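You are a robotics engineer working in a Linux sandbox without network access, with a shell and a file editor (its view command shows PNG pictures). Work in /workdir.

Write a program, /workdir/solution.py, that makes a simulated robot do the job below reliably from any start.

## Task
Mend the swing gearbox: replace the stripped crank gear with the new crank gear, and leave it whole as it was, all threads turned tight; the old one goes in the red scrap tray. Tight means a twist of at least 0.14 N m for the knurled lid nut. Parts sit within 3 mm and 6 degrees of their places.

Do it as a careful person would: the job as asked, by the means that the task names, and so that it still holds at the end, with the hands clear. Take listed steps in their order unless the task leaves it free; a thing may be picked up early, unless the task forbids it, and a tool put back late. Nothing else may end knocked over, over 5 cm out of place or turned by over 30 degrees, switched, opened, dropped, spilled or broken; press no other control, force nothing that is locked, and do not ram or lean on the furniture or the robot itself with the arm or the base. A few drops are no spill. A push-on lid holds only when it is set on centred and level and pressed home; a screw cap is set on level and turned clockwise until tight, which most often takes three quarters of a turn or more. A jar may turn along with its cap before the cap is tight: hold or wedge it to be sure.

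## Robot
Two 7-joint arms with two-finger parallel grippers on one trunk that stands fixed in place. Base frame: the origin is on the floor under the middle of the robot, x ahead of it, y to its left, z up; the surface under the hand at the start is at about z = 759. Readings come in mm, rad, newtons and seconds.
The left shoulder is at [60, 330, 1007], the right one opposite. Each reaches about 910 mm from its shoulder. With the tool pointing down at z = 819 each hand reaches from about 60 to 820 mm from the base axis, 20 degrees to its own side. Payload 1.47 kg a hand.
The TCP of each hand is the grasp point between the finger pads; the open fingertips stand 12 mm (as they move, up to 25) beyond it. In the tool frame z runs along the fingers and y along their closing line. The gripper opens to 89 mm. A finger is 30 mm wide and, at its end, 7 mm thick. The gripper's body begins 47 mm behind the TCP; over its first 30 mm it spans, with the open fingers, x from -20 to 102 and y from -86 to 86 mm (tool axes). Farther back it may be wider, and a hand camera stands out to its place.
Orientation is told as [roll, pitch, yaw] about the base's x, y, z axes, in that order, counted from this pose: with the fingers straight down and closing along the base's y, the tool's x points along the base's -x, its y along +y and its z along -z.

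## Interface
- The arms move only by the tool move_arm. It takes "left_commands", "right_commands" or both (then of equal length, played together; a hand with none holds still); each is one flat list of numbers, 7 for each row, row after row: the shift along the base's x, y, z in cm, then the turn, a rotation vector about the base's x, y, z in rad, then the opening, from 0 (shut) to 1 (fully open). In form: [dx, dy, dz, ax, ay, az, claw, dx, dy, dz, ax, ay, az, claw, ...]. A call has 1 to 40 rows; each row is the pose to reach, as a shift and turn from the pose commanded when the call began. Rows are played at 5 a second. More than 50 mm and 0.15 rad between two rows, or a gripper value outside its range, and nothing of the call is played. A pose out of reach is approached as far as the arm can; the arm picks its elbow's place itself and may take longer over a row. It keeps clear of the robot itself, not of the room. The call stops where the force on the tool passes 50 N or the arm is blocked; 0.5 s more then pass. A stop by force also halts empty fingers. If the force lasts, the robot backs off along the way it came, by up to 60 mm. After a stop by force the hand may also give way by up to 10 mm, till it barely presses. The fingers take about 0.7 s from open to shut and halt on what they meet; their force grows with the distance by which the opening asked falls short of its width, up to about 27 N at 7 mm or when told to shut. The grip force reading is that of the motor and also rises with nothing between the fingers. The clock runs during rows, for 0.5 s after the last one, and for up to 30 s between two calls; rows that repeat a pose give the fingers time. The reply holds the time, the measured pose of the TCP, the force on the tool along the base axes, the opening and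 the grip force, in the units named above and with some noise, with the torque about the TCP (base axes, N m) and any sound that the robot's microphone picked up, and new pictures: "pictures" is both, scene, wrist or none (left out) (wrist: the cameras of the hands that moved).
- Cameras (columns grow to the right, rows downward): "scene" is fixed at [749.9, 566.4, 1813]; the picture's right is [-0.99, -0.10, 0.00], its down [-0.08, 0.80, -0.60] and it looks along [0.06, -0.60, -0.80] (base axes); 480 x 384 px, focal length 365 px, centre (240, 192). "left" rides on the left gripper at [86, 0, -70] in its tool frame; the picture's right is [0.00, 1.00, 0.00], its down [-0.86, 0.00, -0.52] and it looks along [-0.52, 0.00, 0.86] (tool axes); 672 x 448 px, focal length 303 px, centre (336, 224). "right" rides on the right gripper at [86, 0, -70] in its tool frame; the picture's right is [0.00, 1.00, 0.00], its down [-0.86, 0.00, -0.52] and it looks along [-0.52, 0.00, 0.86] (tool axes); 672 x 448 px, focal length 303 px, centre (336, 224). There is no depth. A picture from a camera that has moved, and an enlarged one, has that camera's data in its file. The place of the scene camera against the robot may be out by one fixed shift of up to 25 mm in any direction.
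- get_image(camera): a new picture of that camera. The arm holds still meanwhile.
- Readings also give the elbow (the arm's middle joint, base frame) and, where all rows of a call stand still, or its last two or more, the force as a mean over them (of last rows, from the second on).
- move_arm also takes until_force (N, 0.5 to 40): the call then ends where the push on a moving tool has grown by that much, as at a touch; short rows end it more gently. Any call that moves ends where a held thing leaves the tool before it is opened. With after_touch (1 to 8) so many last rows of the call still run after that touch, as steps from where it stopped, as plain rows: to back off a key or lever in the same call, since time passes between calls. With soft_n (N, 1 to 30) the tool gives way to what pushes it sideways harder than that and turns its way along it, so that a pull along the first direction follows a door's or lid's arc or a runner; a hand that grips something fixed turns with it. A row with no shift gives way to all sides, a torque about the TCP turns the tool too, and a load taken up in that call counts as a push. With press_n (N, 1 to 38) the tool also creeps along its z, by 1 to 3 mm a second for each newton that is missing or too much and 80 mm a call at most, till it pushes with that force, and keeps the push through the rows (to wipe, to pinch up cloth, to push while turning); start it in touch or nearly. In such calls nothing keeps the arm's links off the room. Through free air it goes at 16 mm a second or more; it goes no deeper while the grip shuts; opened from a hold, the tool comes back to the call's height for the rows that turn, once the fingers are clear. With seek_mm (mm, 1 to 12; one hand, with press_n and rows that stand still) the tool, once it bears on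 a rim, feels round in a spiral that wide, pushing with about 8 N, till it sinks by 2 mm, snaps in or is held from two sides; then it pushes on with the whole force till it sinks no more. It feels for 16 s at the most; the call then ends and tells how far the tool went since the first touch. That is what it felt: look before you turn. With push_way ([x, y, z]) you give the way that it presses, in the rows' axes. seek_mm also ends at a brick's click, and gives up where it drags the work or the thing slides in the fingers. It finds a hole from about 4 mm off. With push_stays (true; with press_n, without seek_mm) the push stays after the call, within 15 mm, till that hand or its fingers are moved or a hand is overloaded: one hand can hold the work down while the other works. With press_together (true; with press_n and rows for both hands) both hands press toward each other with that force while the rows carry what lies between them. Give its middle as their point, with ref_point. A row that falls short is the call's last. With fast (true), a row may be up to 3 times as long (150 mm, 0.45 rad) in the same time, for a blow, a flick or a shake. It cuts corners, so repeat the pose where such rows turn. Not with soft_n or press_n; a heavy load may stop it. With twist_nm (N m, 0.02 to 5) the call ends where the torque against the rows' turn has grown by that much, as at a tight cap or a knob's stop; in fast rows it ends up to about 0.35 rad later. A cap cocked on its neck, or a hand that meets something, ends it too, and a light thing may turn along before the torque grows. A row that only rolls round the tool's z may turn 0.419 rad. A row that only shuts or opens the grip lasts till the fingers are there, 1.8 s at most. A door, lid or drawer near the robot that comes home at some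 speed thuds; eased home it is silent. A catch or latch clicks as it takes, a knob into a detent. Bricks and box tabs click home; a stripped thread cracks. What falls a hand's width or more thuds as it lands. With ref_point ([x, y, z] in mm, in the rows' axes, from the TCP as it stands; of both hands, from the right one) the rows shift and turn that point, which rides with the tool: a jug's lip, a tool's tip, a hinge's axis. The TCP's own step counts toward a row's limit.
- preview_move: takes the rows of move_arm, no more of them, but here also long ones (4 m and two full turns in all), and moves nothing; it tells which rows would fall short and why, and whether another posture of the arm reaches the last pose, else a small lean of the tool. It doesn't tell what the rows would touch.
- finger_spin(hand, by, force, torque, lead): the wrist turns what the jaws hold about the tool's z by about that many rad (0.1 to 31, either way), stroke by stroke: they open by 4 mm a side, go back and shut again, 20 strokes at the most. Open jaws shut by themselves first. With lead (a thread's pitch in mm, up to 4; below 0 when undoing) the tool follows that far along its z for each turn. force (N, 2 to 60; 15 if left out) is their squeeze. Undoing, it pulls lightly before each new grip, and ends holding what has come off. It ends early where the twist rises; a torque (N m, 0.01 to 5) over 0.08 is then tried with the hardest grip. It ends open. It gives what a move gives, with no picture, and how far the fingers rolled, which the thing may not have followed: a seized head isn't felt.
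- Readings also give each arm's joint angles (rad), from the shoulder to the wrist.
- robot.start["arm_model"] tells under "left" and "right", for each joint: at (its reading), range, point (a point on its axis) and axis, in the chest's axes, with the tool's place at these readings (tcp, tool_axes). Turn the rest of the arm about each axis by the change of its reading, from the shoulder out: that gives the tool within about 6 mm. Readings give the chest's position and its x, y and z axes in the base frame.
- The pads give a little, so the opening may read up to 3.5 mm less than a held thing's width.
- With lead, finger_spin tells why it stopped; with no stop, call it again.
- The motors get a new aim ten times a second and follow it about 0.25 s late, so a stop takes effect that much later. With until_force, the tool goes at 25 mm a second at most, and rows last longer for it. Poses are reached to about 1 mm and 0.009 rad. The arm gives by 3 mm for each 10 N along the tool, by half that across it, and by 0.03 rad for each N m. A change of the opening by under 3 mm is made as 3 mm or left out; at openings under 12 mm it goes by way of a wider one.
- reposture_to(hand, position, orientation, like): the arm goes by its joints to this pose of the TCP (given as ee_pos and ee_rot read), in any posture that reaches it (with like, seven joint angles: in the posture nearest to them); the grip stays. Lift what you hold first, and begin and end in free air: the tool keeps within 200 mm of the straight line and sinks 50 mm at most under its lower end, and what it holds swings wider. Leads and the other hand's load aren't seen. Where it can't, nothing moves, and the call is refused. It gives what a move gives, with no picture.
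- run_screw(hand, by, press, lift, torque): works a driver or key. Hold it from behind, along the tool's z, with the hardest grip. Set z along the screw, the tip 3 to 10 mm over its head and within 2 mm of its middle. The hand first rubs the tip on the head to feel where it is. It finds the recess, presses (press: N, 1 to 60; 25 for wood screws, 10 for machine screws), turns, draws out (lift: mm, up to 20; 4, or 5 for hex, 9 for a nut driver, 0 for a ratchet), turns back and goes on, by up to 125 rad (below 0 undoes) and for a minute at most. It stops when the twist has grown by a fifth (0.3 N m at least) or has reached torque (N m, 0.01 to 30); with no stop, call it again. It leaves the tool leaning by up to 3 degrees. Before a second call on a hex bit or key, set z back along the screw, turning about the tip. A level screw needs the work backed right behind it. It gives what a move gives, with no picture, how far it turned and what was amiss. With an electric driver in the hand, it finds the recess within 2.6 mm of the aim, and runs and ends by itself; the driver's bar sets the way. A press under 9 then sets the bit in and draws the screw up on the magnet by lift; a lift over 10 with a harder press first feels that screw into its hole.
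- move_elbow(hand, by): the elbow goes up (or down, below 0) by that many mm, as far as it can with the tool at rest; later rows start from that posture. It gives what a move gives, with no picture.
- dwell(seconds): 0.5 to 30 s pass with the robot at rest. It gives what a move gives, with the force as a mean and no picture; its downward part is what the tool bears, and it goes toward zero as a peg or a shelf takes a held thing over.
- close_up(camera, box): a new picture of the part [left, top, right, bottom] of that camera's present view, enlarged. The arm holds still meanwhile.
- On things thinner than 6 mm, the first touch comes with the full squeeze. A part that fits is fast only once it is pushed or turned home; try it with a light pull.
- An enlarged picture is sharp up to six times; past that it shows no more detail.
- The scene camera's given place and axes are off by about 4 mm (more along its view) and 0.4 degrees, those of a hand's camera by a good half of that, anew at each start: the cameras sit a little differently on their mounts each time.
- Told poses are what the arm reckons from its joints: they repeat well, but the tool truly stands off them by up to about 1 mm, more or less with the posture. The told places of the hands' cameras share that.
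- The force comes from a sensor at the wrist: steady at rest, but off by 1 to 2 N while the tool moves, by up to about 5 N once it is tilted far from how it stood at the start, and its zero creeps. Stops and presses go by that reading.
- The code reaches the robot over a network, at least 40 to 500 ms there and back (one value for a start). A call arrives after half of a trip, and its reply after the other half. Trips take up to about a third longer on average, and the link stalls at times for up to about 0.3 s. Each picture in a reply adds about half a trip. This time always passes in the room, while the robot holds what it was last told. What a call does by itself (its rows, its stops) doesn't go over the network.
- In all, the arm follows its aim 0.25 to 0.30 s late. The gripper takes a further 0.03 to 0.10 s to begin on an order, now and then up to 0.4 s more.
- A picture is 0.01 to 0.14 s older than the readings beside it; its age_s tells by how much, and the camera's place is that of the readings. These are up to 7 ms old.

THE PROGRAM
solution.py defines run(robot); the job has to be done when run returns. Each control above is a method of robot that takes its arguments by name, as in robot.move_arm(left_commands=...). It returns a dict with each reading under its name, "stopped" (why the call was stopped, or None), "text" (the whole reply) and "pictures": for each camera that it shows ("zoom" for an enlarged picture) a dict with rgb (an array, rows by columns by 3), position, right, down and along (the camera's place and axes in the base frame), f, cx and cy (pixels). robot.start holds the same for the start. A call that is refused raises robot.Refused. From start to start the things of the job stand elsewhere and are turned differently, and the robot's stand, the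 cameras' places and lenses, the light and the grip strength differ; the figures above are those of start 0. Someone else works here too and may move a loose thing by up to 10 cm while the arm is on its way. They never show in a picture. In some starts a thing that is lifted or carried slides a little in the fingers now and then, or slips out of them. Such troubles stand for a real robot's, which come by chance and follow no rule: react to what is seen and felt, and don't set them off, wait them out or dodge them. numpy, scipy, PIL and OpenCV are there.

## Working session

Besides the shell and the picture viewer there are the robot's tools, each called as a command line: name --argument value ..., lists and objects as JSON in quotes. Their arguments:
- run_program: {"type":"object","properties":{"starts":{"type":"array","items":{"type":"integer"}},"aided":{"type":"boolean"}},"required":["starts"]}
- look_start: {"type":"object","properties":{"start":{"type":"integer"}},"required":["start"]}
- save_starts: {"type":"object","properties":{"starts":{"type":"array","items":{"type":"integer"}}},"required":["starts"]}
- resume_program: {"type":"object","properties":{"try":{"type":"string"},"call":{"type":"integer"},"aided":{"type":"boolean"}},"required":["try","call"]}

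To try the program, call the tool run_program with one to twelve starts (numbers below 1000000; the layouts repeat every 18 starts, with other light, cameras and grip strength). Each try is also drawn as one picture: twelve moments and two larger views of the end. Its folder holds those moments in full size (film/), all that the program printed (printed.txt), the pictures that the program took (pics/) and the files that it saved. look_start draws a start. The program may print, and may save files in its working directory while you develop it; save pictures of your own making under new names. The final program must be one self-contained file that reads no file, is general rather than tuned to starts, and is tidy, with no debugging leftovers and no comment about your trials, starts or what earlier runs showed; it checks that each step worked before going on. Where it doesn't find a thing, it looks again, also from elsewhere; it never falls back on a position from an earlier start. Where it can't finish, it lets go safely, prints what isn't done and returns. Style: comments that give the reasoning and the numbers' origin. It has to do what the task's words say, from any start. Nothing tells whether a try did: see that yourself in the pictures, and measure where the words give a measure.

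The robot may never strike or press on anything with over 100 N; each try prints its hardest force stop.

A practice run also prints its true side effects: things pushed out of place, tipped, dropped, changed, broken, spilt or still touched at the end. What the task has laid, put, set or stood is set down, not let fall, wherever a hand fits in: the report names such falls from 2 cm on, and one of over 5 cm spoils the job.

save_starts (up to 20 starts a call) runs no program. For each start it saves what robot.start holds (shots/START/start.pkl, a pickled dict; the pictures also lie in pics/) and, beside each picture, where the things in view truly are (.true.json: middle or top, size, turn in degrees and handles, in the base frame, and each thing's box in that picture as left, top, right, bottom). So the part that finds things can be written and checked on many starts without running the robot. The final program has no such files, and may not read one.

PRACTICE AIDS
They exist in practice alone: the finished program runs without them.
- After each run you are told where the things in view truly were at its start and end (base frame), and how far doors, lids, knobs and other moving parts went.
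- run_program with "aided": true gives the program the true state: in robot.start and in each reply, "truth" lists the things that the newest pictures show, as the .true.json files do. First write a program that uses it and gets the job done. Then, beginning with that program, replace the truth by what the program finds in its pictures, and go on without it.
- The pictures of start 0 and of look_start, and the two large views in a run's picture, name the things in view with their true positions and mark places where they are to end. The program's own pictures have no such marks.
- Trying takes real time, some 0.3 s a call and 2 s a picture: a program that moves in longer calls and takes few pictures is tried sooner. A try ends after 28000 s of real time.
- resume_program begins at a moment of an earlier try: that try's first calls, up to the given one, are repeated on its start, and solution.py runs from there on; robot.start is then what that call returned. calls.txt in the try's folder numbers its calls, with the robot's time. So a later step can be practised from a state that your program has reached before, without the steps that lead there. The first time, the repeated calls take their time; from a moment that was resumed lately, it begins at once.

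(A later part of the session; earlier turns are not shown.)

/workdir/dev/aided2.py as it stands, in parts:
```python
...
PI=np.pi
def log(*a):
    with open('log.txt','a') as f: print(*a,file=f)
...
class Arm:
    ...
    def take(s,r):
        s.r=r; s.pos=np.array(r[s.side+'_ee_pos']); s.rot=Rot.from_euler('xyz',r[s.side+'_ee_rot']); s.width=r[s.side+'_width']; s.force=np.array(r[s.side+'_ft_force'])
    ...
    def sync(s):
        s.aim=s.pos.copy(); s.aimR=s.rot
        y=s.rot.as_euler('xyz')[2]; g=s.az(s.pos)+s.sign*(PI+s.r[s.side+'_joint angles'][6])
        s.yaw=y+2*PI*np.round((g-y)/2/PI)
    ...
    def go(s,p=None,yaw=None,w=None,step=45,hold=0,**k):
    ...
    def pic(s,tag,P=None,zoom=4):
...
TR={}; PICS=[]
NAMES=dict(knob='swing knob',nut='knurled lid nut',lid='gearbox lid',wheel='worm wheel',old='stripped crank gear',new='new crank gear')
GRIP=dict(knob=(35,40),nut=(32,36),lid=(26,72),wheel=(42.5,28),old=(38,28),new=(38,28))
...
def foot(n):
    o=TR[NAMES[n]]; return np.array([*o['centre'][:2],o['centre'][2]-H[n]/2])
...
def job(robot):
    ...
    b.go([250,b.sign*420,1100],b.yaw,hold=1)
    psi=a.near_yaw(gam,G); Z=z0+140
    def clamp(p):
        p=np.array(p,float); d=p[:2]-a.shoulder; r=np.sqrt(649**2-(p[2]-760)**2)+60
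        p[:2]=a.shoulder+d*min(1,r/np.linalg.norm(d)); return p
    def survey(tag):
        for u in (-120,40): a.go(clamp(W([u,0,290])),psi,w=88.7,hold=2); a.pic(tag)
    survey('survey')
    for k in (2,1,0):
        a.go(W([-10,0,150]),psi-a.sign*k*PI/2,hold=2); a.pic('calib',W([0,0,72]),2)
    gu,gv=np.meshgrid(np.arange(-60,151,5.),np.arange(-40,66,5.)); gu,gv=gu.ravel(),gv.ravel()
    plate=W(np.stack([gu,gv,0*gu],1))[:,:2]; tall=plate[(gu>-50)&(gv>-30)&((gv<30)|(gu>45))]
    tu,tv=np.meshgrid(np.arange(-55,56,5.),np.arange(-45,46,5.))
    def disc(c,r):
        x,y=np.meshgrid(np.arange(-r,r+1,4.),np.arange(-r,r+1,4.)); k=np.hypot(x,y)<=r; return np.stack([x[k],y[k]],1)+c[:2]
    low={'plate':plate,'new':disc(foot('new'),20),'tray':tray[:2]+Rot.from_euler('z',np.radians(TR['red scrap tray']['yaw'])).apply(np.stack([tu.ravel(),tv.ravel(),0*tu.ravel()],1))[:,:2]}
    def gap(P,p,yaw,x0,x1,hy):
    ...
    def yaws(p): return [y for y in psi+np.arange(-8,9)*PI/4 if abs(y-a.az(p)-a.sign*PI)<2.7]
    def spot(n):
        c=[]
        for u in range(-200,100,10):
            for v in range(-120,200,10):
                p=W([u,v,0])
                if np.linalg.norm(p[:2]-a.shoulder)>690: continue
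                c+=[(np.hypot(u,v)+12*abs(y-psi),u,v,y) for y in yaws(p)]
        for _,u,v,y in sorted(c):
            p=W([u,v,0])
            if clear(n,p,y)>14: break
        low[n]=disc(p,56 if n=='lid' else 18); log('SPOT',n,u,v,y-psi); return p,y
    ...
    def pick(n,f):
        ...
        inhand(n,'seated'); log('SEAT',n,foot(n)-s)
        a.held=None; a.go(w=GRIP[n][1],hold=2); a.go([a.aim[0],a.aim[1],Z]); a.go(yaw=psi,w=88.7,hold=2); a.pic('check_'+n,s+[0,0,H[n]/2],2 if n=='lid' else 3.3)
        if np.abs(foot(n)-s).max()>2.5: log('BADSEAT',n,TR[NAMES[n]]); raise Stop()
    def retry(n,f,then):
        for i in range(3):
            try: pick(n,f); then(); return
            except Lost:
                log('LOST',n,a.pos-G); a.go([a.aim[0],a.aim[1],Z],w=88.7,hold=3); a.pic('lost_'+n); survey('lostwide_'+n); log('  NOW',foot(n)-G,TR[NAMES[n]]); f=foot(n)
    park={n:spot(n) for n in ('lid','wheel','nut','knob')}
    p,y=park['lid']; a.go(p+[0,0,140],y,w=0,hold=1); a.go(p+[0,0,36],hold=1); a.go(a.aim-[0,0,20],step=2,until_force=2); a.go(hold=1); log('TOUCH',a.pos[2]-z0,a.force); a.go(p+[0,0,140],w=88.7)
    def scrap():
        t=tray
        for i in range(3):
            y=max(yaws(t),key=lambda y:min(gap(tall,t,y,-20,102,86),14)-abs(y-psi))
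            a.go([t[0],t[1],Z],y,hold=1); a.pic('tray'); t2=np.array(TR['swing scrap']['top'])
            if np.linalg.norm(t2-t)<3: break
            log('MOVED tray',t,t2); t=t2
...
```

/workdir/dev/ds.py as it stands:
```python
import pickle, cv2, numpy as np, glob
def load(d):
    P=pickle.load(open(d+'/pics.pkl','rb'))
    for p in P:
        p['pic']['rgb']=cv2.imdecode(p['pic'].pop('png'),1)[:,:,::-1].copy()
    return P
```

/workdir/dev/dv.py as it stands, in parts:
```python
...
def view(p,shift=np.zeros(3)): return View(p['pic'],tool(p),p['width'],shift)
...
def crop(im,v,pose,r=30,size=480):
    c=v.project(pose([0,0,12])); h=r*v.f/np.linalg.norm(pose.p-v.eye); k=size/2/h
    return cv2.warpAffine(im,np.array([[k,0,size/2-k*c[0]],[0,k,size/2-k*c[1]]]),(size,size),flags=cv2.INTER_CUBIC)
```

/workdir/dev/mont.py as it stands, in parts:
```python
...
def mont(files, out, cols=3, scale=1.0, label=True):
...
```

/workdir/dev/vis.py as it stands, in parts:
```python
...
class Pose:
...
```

View /workdir/v/a.png

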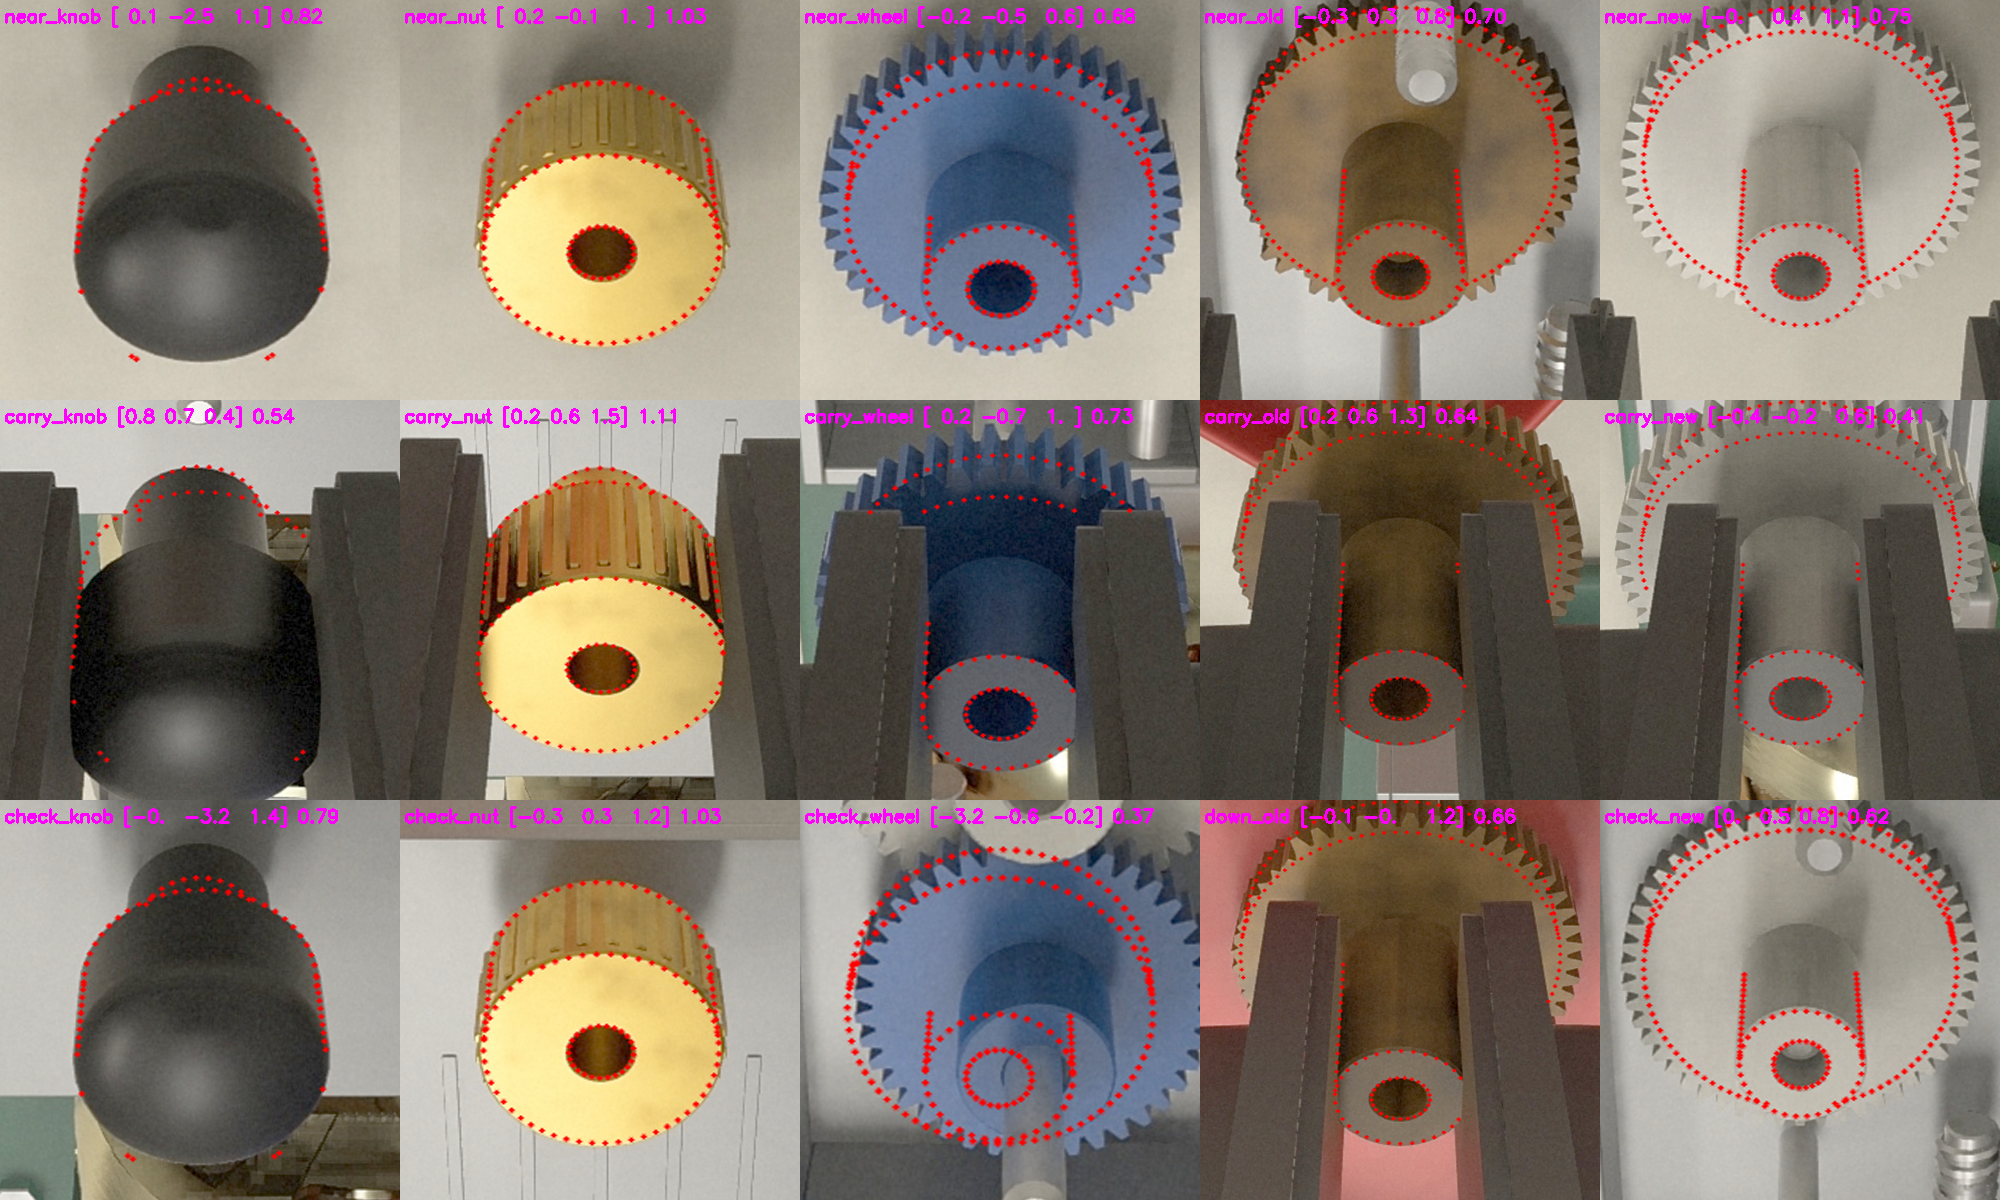

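```bash
cd /workdir && python - <<'E'
s=open('dev/aided2.py').read()
i=s.index("    park={n:spot(n) for n in")
s=s[:i]+'''    def record(n):
        a.go([a.aim[0],a.aim[1],Z+30],w=88.7,hold=4); survey('fell_'+n)
        c=np.array(TR[NAMES[n]]['centre']); log('FELL',n,Rot.from_euler('z',-gam).apply(c-G),TR[NAMES[n]]['tilt'])
        if c[2]<z0-20: return
        Y=yaws(c)
        for y in Y[::-2][:3] if a.sign>0 else Y[::2][:3][::-1]:
            a.go(clamp([c[0],c[1],z0+150]),y,hold=2); a.pic('lying_'+n,c,1.7 if n=='lid' else 3.3)
    forced=int(robot.start['pictures']['scene']['rgb'].sum())%2
    log('FORCED',forced)
    try:
        for n in ('knob','nut','lid','wheel','old','new'):
            f=foot(n)
            try:
                pick(n,f)
                if forced or n=='new':
                    p,y=spot(n); a.go(p+[0,0,140],y); a.go(p+[0,0,rng.uniform(80,110)])
                    ang=rng.uniform(.7,1.5 if n in('lid','old','new') else 1.1); ax=Rot.from_euler('z',a.yaw).apply([0,1,0])*ang
                    rows=[]
                    for i in list(range(1,12))+[11]*4: rows+=[0,0,0,*(ax*i/11),0 if len(rows)<90 else .9]
                    a.take(robot.move_arm(**{a.side+'_commands':[float(x) for x in rows]})); a.sync(); a.held=None; a.claw=.9
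                    a.go(a.aim+[0,0,60],y)
                else:
                    ang=rng.uniform(PI/2,3*PI/2); d=rng.uniform(25,80)+(25 if n=='lid' else 0)
                    a.go(f*[1,1,0]+Rot.from_euler('z',gam).apply([d*np.cos(ang),d*np.sin(ang),z0+95+GRIP[n][0]]))
                    a.held=None; a.go(w=GRIP[n][1]+10,hold=3)
            except Lost: log('LOST',n)
            record(n); low[n]=disc(np.array(TR[NAMES[n]]['centre']),56 if n=='lid' else 20)
            q=Rot.from_euler('z',-gam).apply(np.array(TR[NAMES[n]]['centre'])-G)
            if q[2]>40: break
    except Stop: pass
class Stop(Exception): pass
'''
s=s.replace("for k in (2,1,0):","for k in (1,0):").replace("for u in range(-200,100,10):\n            for v in range(-120,200,10):","for u in range(-200,180,10):\n            for v in range(-100,200,10):")
open('dev/drop.py','w').write(s)
E
cp dev/drop.py solution.py
```

```text
(no output)
```

run_program --starts '[21,32,34,35,38,39,41,46]' --aided true

```text
start 21: the program ran to its end; ended at 382 s after 157 calls; force stops 0; side effects: swing wheel on the floor; swing stripped was dropped, not set down; picture: runs/025_start21/film.png
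truly, at the start (base frame, mm): new crank gear middle [597.0, 90.0, 772.0], turned 138.0 degrees; gearbox lid middle [510.0, -92.0, 823.0], turned -90.0 degrees; knurled lid nut middle [510.0, -55.0, 841.0], turned -90.0 degrees; swing knob middle [508.0, -113.0, 847.0], turned -90.0 degrees; swing scrap top [502.0, 58.0, 763.0], turned 92.0 degrees; red scrap tray middle [502.0, 58.0, 771.0], turned 92.0 degrees
truly, at the end (base frame, mm): new crank gear middle [394.0, 24.0, 772.0], turned 138.0 degrees; worm wheel middle [174.0, -553.0, 13.0], turned 126.0 degrees; gearbox lid middle [628.0, -18.0, 767.0], turned -70.0 degrees; knurled lid nut middle [582.0, 74.0, 769.0], turned 55.0 degrees; swing knob middle [570.0, -83.0, 781.0], turned -90.0 degrees; stripped crank gear middle [514.0, -15.0, 776.0], turned -97.0 degrees; swing scrap top [502.0, 58.0, 763.0], turned 92.0 degrees; red scrap tray middle [502.0, 58.0, 771.0], turned 92.0 degrees
truly, parts that move: press ram slides from 0 (shut) to 44 (open) mm: -0 at the start, -0 to -0 on the way, -0 at the end; press lever turns from 0 (shut) to 115 (open) degrees: -0 at the start, -0 to -0 on the way, -0 at the end

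start 32: the program ran to its end; ended at 422 s after 179 calls; force stops 0; side effects: none; picture: runs/025_start32/film.png
truly, at the start (base frame, mm): new crank gear middle [571.0, 67.0, 772.0], turned -12.0 degrees; gearbox lid middle [510.0, -92.0, 823.0], turned -90.0 degrees; knurled lid nut middle [510.0, -55.0, 841.0], turned -90.0 degrees; swing knob middle [508.0, -113.0, 847.0], turned -90.0 degrees; swing scrap top [461.0, 63.0, 763.0], turned -78.0 degrees; red scrap tray middle [461.0, 63.0, 771.0], turned -78.0 degrees
truly, at the end (base frame, mm): new crank gear middle [407.0, -139.0, 772.0], turned 84.0 degrees; worm wheel middle [428.0, -72.0, 772.0], turned -80.0 degrees; gearbox lid middle [658.0, 3.0, 767.0], turned -91.0 degrees; knurled lid nut middle [572.0, -19.0, 773.0], turned 82.0 degrees; swing knob middle [561.0, -81.0, 778.0], turned 176.0 degrees; stripped crank gear middle [469.0, 47.0, 776.0], turned -173.0 degrees; swing scrap top [460.0, 63.0, 763.0], turned -78.0 degrees; red scrap tray middle [460.0, 63.0, 771.0], turned -78.0 degrees
truly, parts that move: press ram slides from 0 (shut) to 44 (open) mm: -0 at the start, -0 to -0 on the way, -0 at the end; press lever turns from 0 (shut) to 115 (open) degrees: -0 at the start, -0 to -0 on the way, -0 at the end

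start 34: the program ran to its end; ended at 50 s after 35 calls; force stops 0; side effects: none; picture: runs/025_start34/film.png
truly, at the start (base frame, mm): new crank gear middle [413.0, -307.0, 772.0], turned -55.0 degrees; gearbox lid middle [510.0, -192.0, 823.0], turned -90.0 degrees; knurled lid nut middle [510.0, -155.0, 841.0], turned -90.0 degrees; swing knob middle [508.0, -213.0, 847.0], turned -90.0 degrees; swing scrap top [605.0, -58.0, 763.0], turned -26.0 degrees; red scrap tray middle [605.0, -58.0, 771.0], turned -26.0 degrees
truly, at the end (base frame, mm): new crank gear middle [413.0, -307.0, 772.0], turned -55.0 degrees; gearbox lid middle [510.0, -192.0, 823.0], turned -90.0 degrees; knurled lid nut middle [510.0, -155.0, 841.0], turned -90.0 degrees; swing knob middle [516.0, -153.0, 865.0], turned -90.0 degrees; swing scrap top [605.0, -58.0, 763.0], turned -26.0 degrees; red scrap tray middle [605.0, -58.0, 771.0], turned -26.0 degrees; bare end shield middle [880.0, -200.0, 771.0], turned -90.0 degrees; bare end shield middle [880.0, -90.0, 771.0], turned -70.0 degrees; new ball bearing middle [870.0, 0.0, 762.0], turned -90.0 degrees; new ball bearing middle [890.0, 35.0, 762.0], turned -90.0 degrees
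truly, parts that move: press ram slides from 0 (shut) to 44 (open) mm: -0 at the start, -0 to -0 on the way, -0 at the end

start 35: the program ran to its end; ended at 339 s after 162 calls; force stops 0; side effects: swing stripped was dropped, not set down; picture: runs/025_start35/film.png
truly, at the start (base frame, mm): new crank gear middle [472.0, -200.0, 772.0], turned -108.0 degrees; gearbox lid middle [560.0, -192.0, 823.0], turned -90.0 degrees; knurled lid nut middle [560.0, -155.0, 841.0], turned -90.0 degrees; swing knob middle [558.0, -213.0, 847.0], turned -90.0 degrees; swing scrap top [532.0, -52.0, 763.0], turned -83.0 degrees; red scrap tray middle [532.0, -52.0, 771.0], turned -83.0 degrees
truly, at the end (base frame, mm): new crank gear middle [440.0, -146.0, 772.0], turned -73.0 degrees; worm wheel middle [607.0, -176.0, 780.0], turned -90.0 degrees; gearbox lid middle [590.0, -80.0, 782.0], turned -128.0 degrees; knurled lid nut middle [548.0, -119.0, 773.0], turned -19.0 degrees; swing knob middle [664.0, -205.0, 770.0], turned -90.0 degrees; stripped crank gear middle [666.0, -140.0, 772.0], turned 48.0 degrees; swing scrap top [532.0, -50.0, 763.0], turned -83.0 degrees; red scrap tray middle [532.0, -50.0, 771.0], turned -83.0 degrees
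truly, parts that move: press ram slides from 0 (shut) to 44 (open) mm: -0 at the start, -0 to -0 on the way, -0 at the end; press lever turns from 0 (shut) to 115 (open) degrees: -0 at the start, -0 to -0 on the way, -0 at the end

start 38: the program ran to its end; ended at 336 s after 160 calls; force stops 0; side effects: swing wheel on the floor; swing stripped was dropped, not set down; picture: runs/025_start38/film.png
truly, at the start (base frame, mm): new crank gear middle [439.0, -19.0, 772.0], turned 96.0 degrees; gearbox lid middle [510.0, -42.0, 823.0], turned -90.0 degrees; knurled lid nut middle [510.0, -5.0, 841.0], turned -90.0 degrees; swing knob middle [508.0, -63.0, 847.0], turned -90.0 degrees; swing scrap top [484.0, 135.0, 763.0], turned -69.0 degrees; red scrap tray middle [484.0, 135.0, 771.0], turned -69.0 degrees
truly, at the end (base frame, mm): new crank gear middle [389.0, -43.0, 772.0], turned 175.0 degrees; gearbox lid middle [630.0, 2.0, 767.0], turned -55.0 degrees; knurled lid nut middle [462.0, 51.0, 769.0], turned 106.0 degrees; swing knob middle [467.0, -32.0, 774.0], turned -92.0 degrees; stripped crank gear middle [542.0, 45.0, 772.0], turned -82.0 degrees; swing scrap top [484.0, 140.0, 763.0], turned -71.0 degrees; red scrap tray middle [484.0, 140.0, 771.0], turned -71.0 degrees
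truly, parts that move: press ram slides from 0 (shut) to 44 (open) mm: -0 at the start, -0 to -0 on the way, -0 at the end; press lever turns from 0 (shut) to 115 (open) degrees: -0 at the start, -0 to -0 on the way, -0 at the end

start 39: the program ran to its end; ended at 372 s after 174 calls; force stops 0; side effects: none; picture: runs/025_start39/film.png
truly, at the start (base frame, mm): new crank gear middle [597.0, 90.0, 772.0], turned 138.0 degrees; gearbox lid middle [510.0, -92.0, 823.0], turned -90.0 degrees; knurled lid nut middle [510.0, -55.0, 841.0], turned -90.0 degrees; swing knob middle [508.0, -113.0, 847.0], turned -90.0 degrees; swing scrap top [502.0, 58.0, 763.0], turned 92.0 degrees; red scrap tray middle [502.0, 58.0, 771.0], turned 92.0 degrees
truly, at the end (base frame, mm): new crank gear middle [415.0, -162.0, 772.0], turned -1.0 degrees; worm wheel middle [407.0, -92.0, 772.0], turned -1.0 degrees; gearbox lid middle [645.0, 18.0, 767.0], turned -116.0 degrees; knurled lid nut middle [409.0, -13.0, 769.0], turned 84.0 degrees; swing knob middle [582.0, -95.0, 772.0], turned -115.0 degrees; stripped crank gear middle [512.0, 62.0, 776.0], turned -105.0 degrees; swing scrap top [502.0, 58.0, 763.0], turned 92.0 degrees; red scrap tray middle [502.0, 58.0, 771.0], turned 92.0 degrees
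truly, parts that move: press ram slides from 0 (shut) to 44 (open) mm: -0 at the start, -0 to -0 on the way, -0 at the end

start 41: the program ran to its end; ended at 366 s after 172 calls; force stops 0; side effects: none; picture: runs/025_start41/film.png
truly, at the start (base frame, mm): new crank gear middle [468.0, 399.0, 772.0], turned 22.0 degrees; gearbox lid middle [567.0, 437.0, 823.0], turned -45.0 degrees; knurled lid nut middle [541.0, 463.0, 841.0], turned -45.0 degrees; swing knob middle [581.0, 421.0, 847.0], turned -45.0 degrees; swing scrap top [428.0, 561.0, 763.0], turned 173.0 degrees; red scrap tray middle [428.0, 561.0, 771.0], turned 173.0 degrees
truly, at the end (base frame, mm): new crank gear middle [481.0, 350.0, 772.0], turned 24.0 degrees; worm wheel middle [424.0, 480.0, 772.0], turned -45.0 degrees; gearbox lid middle [540.0, 630.0, 767.0], turned -79.0 degrees; knurled lid nut middle [653.0, 518.0, 769.0], turned -135.0 degrees; swing knob middle [522.0, 557.0, 770.0], turned -133.0 degrees; stripped crank gear middle [603.0, 584.0, 772.0], turned -54.0 degrees; swing scrap top [428.0, 561.0, 763.0], turned 173.0 degrees; red scrap tray middle [428.0, 561.0, 771.0], turned 173.0 degrees
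truly, parts that move: press ram slides from 0 (shut) to 44 (open) mm: -0 at the start, -0 to -0 on the way, -0 at the end; press lever turns from 0 (shut) to 115 (open) degrees: -0 at the start, -0 to -0 on the way, -0 at the end

start 46: the program ran to its end; ended at 280 s after 110 calls; force stops 0; side effects: none; picture: runs/025_start46/film.png
truly, at the start (base frame, mm): new crank gear middle [493.0, 117.0, 772.0], turned 38.0 degrees; gearbox lid middle [567.0, -58.0, 823.0], turned -45.0 degrees; knurled lid nut middle [541.0, -32.0, 841.0], turned -45.0 degrees; swing knob middle [581.0, -74.0, 847.0], turned -45.0 degrees; swing scrap top [422.0, -20.0, 763.0], turned -92.0 degrees; red scrap tray middle [422.0, -20.0, 771.0], turned -92.0 degrees
truly, at the end (base frame, mm): new crank gear middle [493.0, 117.0, 772.0], turned 38.0 degrees; worm wheel middle [542.0, -49.0, 816.0], turned -134.0 degrees; gearbox lid middle [469.0, -6.0, 791.0], turned -21.0 degrees; knurled lid nut middle [531.0, 10.0, 773.0], turned 58.0 degrees; swing knob middle [525.0, -120.0, 769.0], turned -1.0 degrees; stripped crank gear middle [562.0, -55.0, 812.0], turned -46.0 degrees; swing scrap top [419.0, -19.0, 763.0], turned -91.0 degrees; red scrap tray middle [419.0, -19.0, 771.0], turned -91.0 degrees; sponge middle [495.0, 566.0, 916.0]; bare end shield middle [834.0, 198.0, 771.0], turned -45.0 degrees; bare end shield middle [756.0, 276.0, 771.0], turned -25.0 degrees; new ball bearing middle [686.0, 333.0, 762.0], turned -45.0 degrees; nail brush middle [580.0, 637.0, 917.0], turned -53.0 degrees
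truly, parts that move: press ram slides from 0 (shut) to 44 (open) mm: -0 at the start, -0 to -0 on the way, -0 at the end
```

```bash
cd /workdir && for d in runs/025_*; do echo $d $(grep -h "FORCED\|FELL\|LOST" $d/log.txt | sed 's/FELL//' | tr -s ' ' | tr '\n' ';'); done; cat > /tmp/m.py <<'E'
import sys; sys.path.insert(0,'dev')
from dv import *
ims=[]
for d in sorted(glob.glob('runs/025_*')):
    P=load(d)
    for n in NAMES:
        L=[p for p in P if p['tag']=='lying_'+n]
        if not L: continue
        o=[o for o in L[0]['truth'] if o['name']==NAMES[n]]
        if o and o[0]['tilt']<3 and o[0]['centre'][2]<775: continue
        im=L[0]['pic']['rgb'][:,112:560,::-1].copy(); cv2.putText(im,d[14:]+' '+n+' '+str(o and o[0]['tilt']),(4,30),0,1,(255,0,255),2); ims.append(im)
mont(ims,'v/a.png',7,0.62)
E
python /tmp/m.py
```

```text
runs/025_start21 FORCED 0; knob [-10. 61. 22.] 0; nut [-166. 72. 10.] 180; lid [-74. 118. 8.] 180; wheel [ 461. -336. -746.] 126; old [-77. 4. 17.] 15; new [-116. -116. 13.] 0;
runs/025_start32 FORCED 1; knob [-11. 51. 19.] 92; nut [-73. 62. 14.] 153; lid [-95. 148. 8.] 0; wheel [-20. -82. 13.] 126; old [-139. -41. 17.] 121; new [ 47. -103. 13.] 0;
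runs/025_start34 FORCED 0; knob [-39. 6. 106.] 0;
runs/025_start35 FORCED 0; knob [ 13. 104. 11.] 92; nut [-73. -11. 14.] 154; lid [-112. 30. 23.] 25; wheel [-16. 47. 21.] 0; old [-52. 106. 13.] 0; new [ -46. -120. 13.] 0;
runs/025_start38 FORCED 0; knob [ -6. -45. 15.] 42; nut [-93. -48. 10.] 180; lid [-44. 120. 8.] 180; wheel [ 688. 614. -744.] 90; old [-87. 32. 13.] 0; new [ 1. -121. 13.] 0;
runs/025_start39 FORCED 1; knob [ 3. 72. 13.] 104; nut [ -79. -101. 10.] 180; lid [-110. 135. 8.] 0; wheel [ -0. -103. 13.] 0; old [-154. 2. 17.] 0; new [ 70. -95. 13.] 0;
runs/025_start41 FORCED 1; knob [-121.62 60.81 10. ] 75; nut [ 3.54 118.09 10. ] 55; lid [-155.56 117.38 8. ] 0; wheel [-131.52 -70.71 13. ] 0; old [-78.49 129.4 13. ] 0; new [ 0.71 -122.33 13. ] 0;
runs/025_start46 FORCED 0; knob [ 14.14 -73.54 10. ] 74; nut [-73.54 18.38 14. ] 155; lid [-106.07 -32.53 32. ] 23; wheel [-24.04 -11.31 57. ] 136;
```

View /workdir/v/a.png

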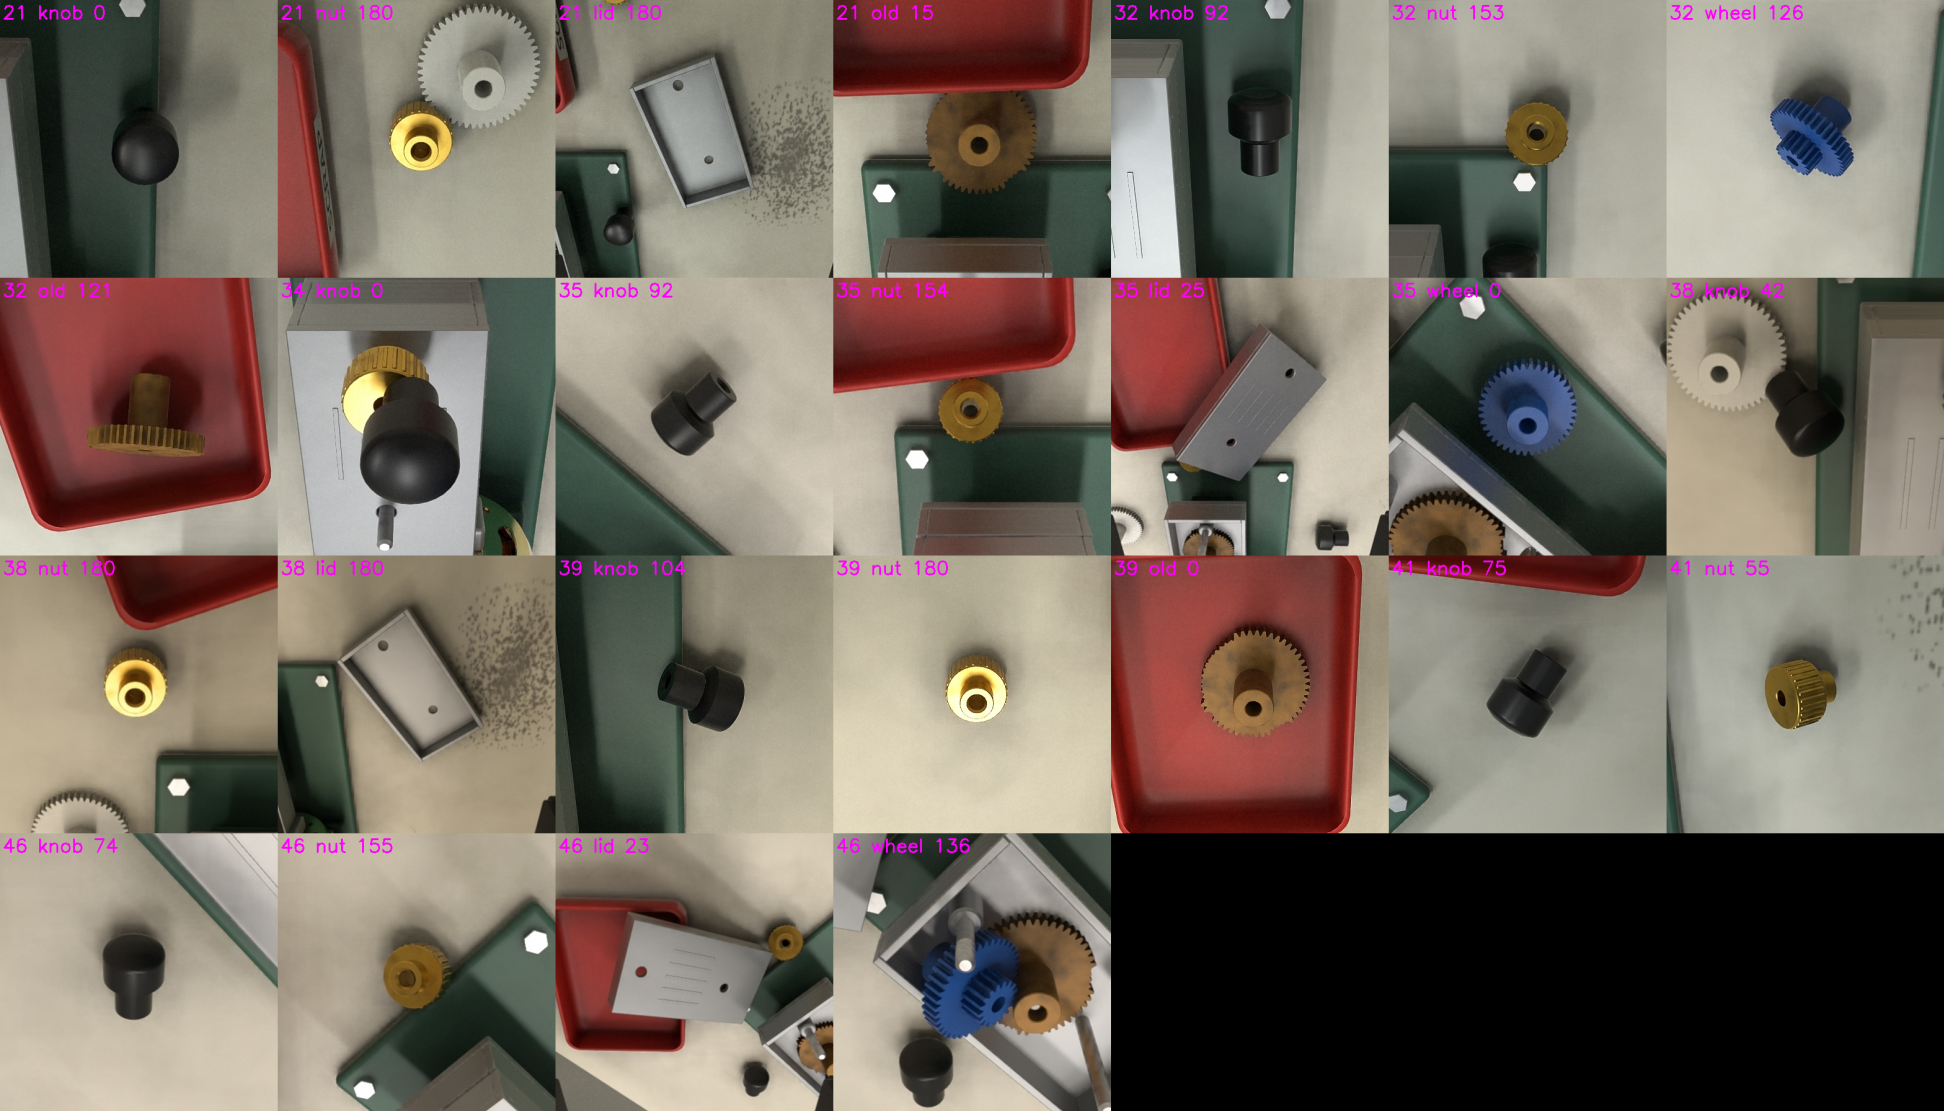

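```bash
cd /workdir && cat > /tmp/m.py <<'E'
import sys; sys.path.insert(0,'dev')
from dv import *
ims=[]
for d,n,k in (('32','wheel',0),('32','wheel',1),('32','wheel',2),('32','old',0),('32','knob',0),('35','knob',1),('41','nut',0),('39','nut',1)):
    P=load('runs/025_start'+d); p=[p for p in P if p['tag']=='lying_'+n][k]; v=view(p)
    o=[o for o in p['truth'] if o['name']==NAMES[n]][0]; q=Pose(np.array(o['centre'])-[0,0,12])
    im=crop((255*(v.rgb[:,:,::-1]/255.)**.55).astype('u1'),v,q,25,500)
    for i in range(0,500,50): im[i,:8]=255; im[:8,i]=255
    ims.append(im)
mont(ims,'v/a.png',4,1)
E
python /tmp/m.py
```

```text
(no output)
```

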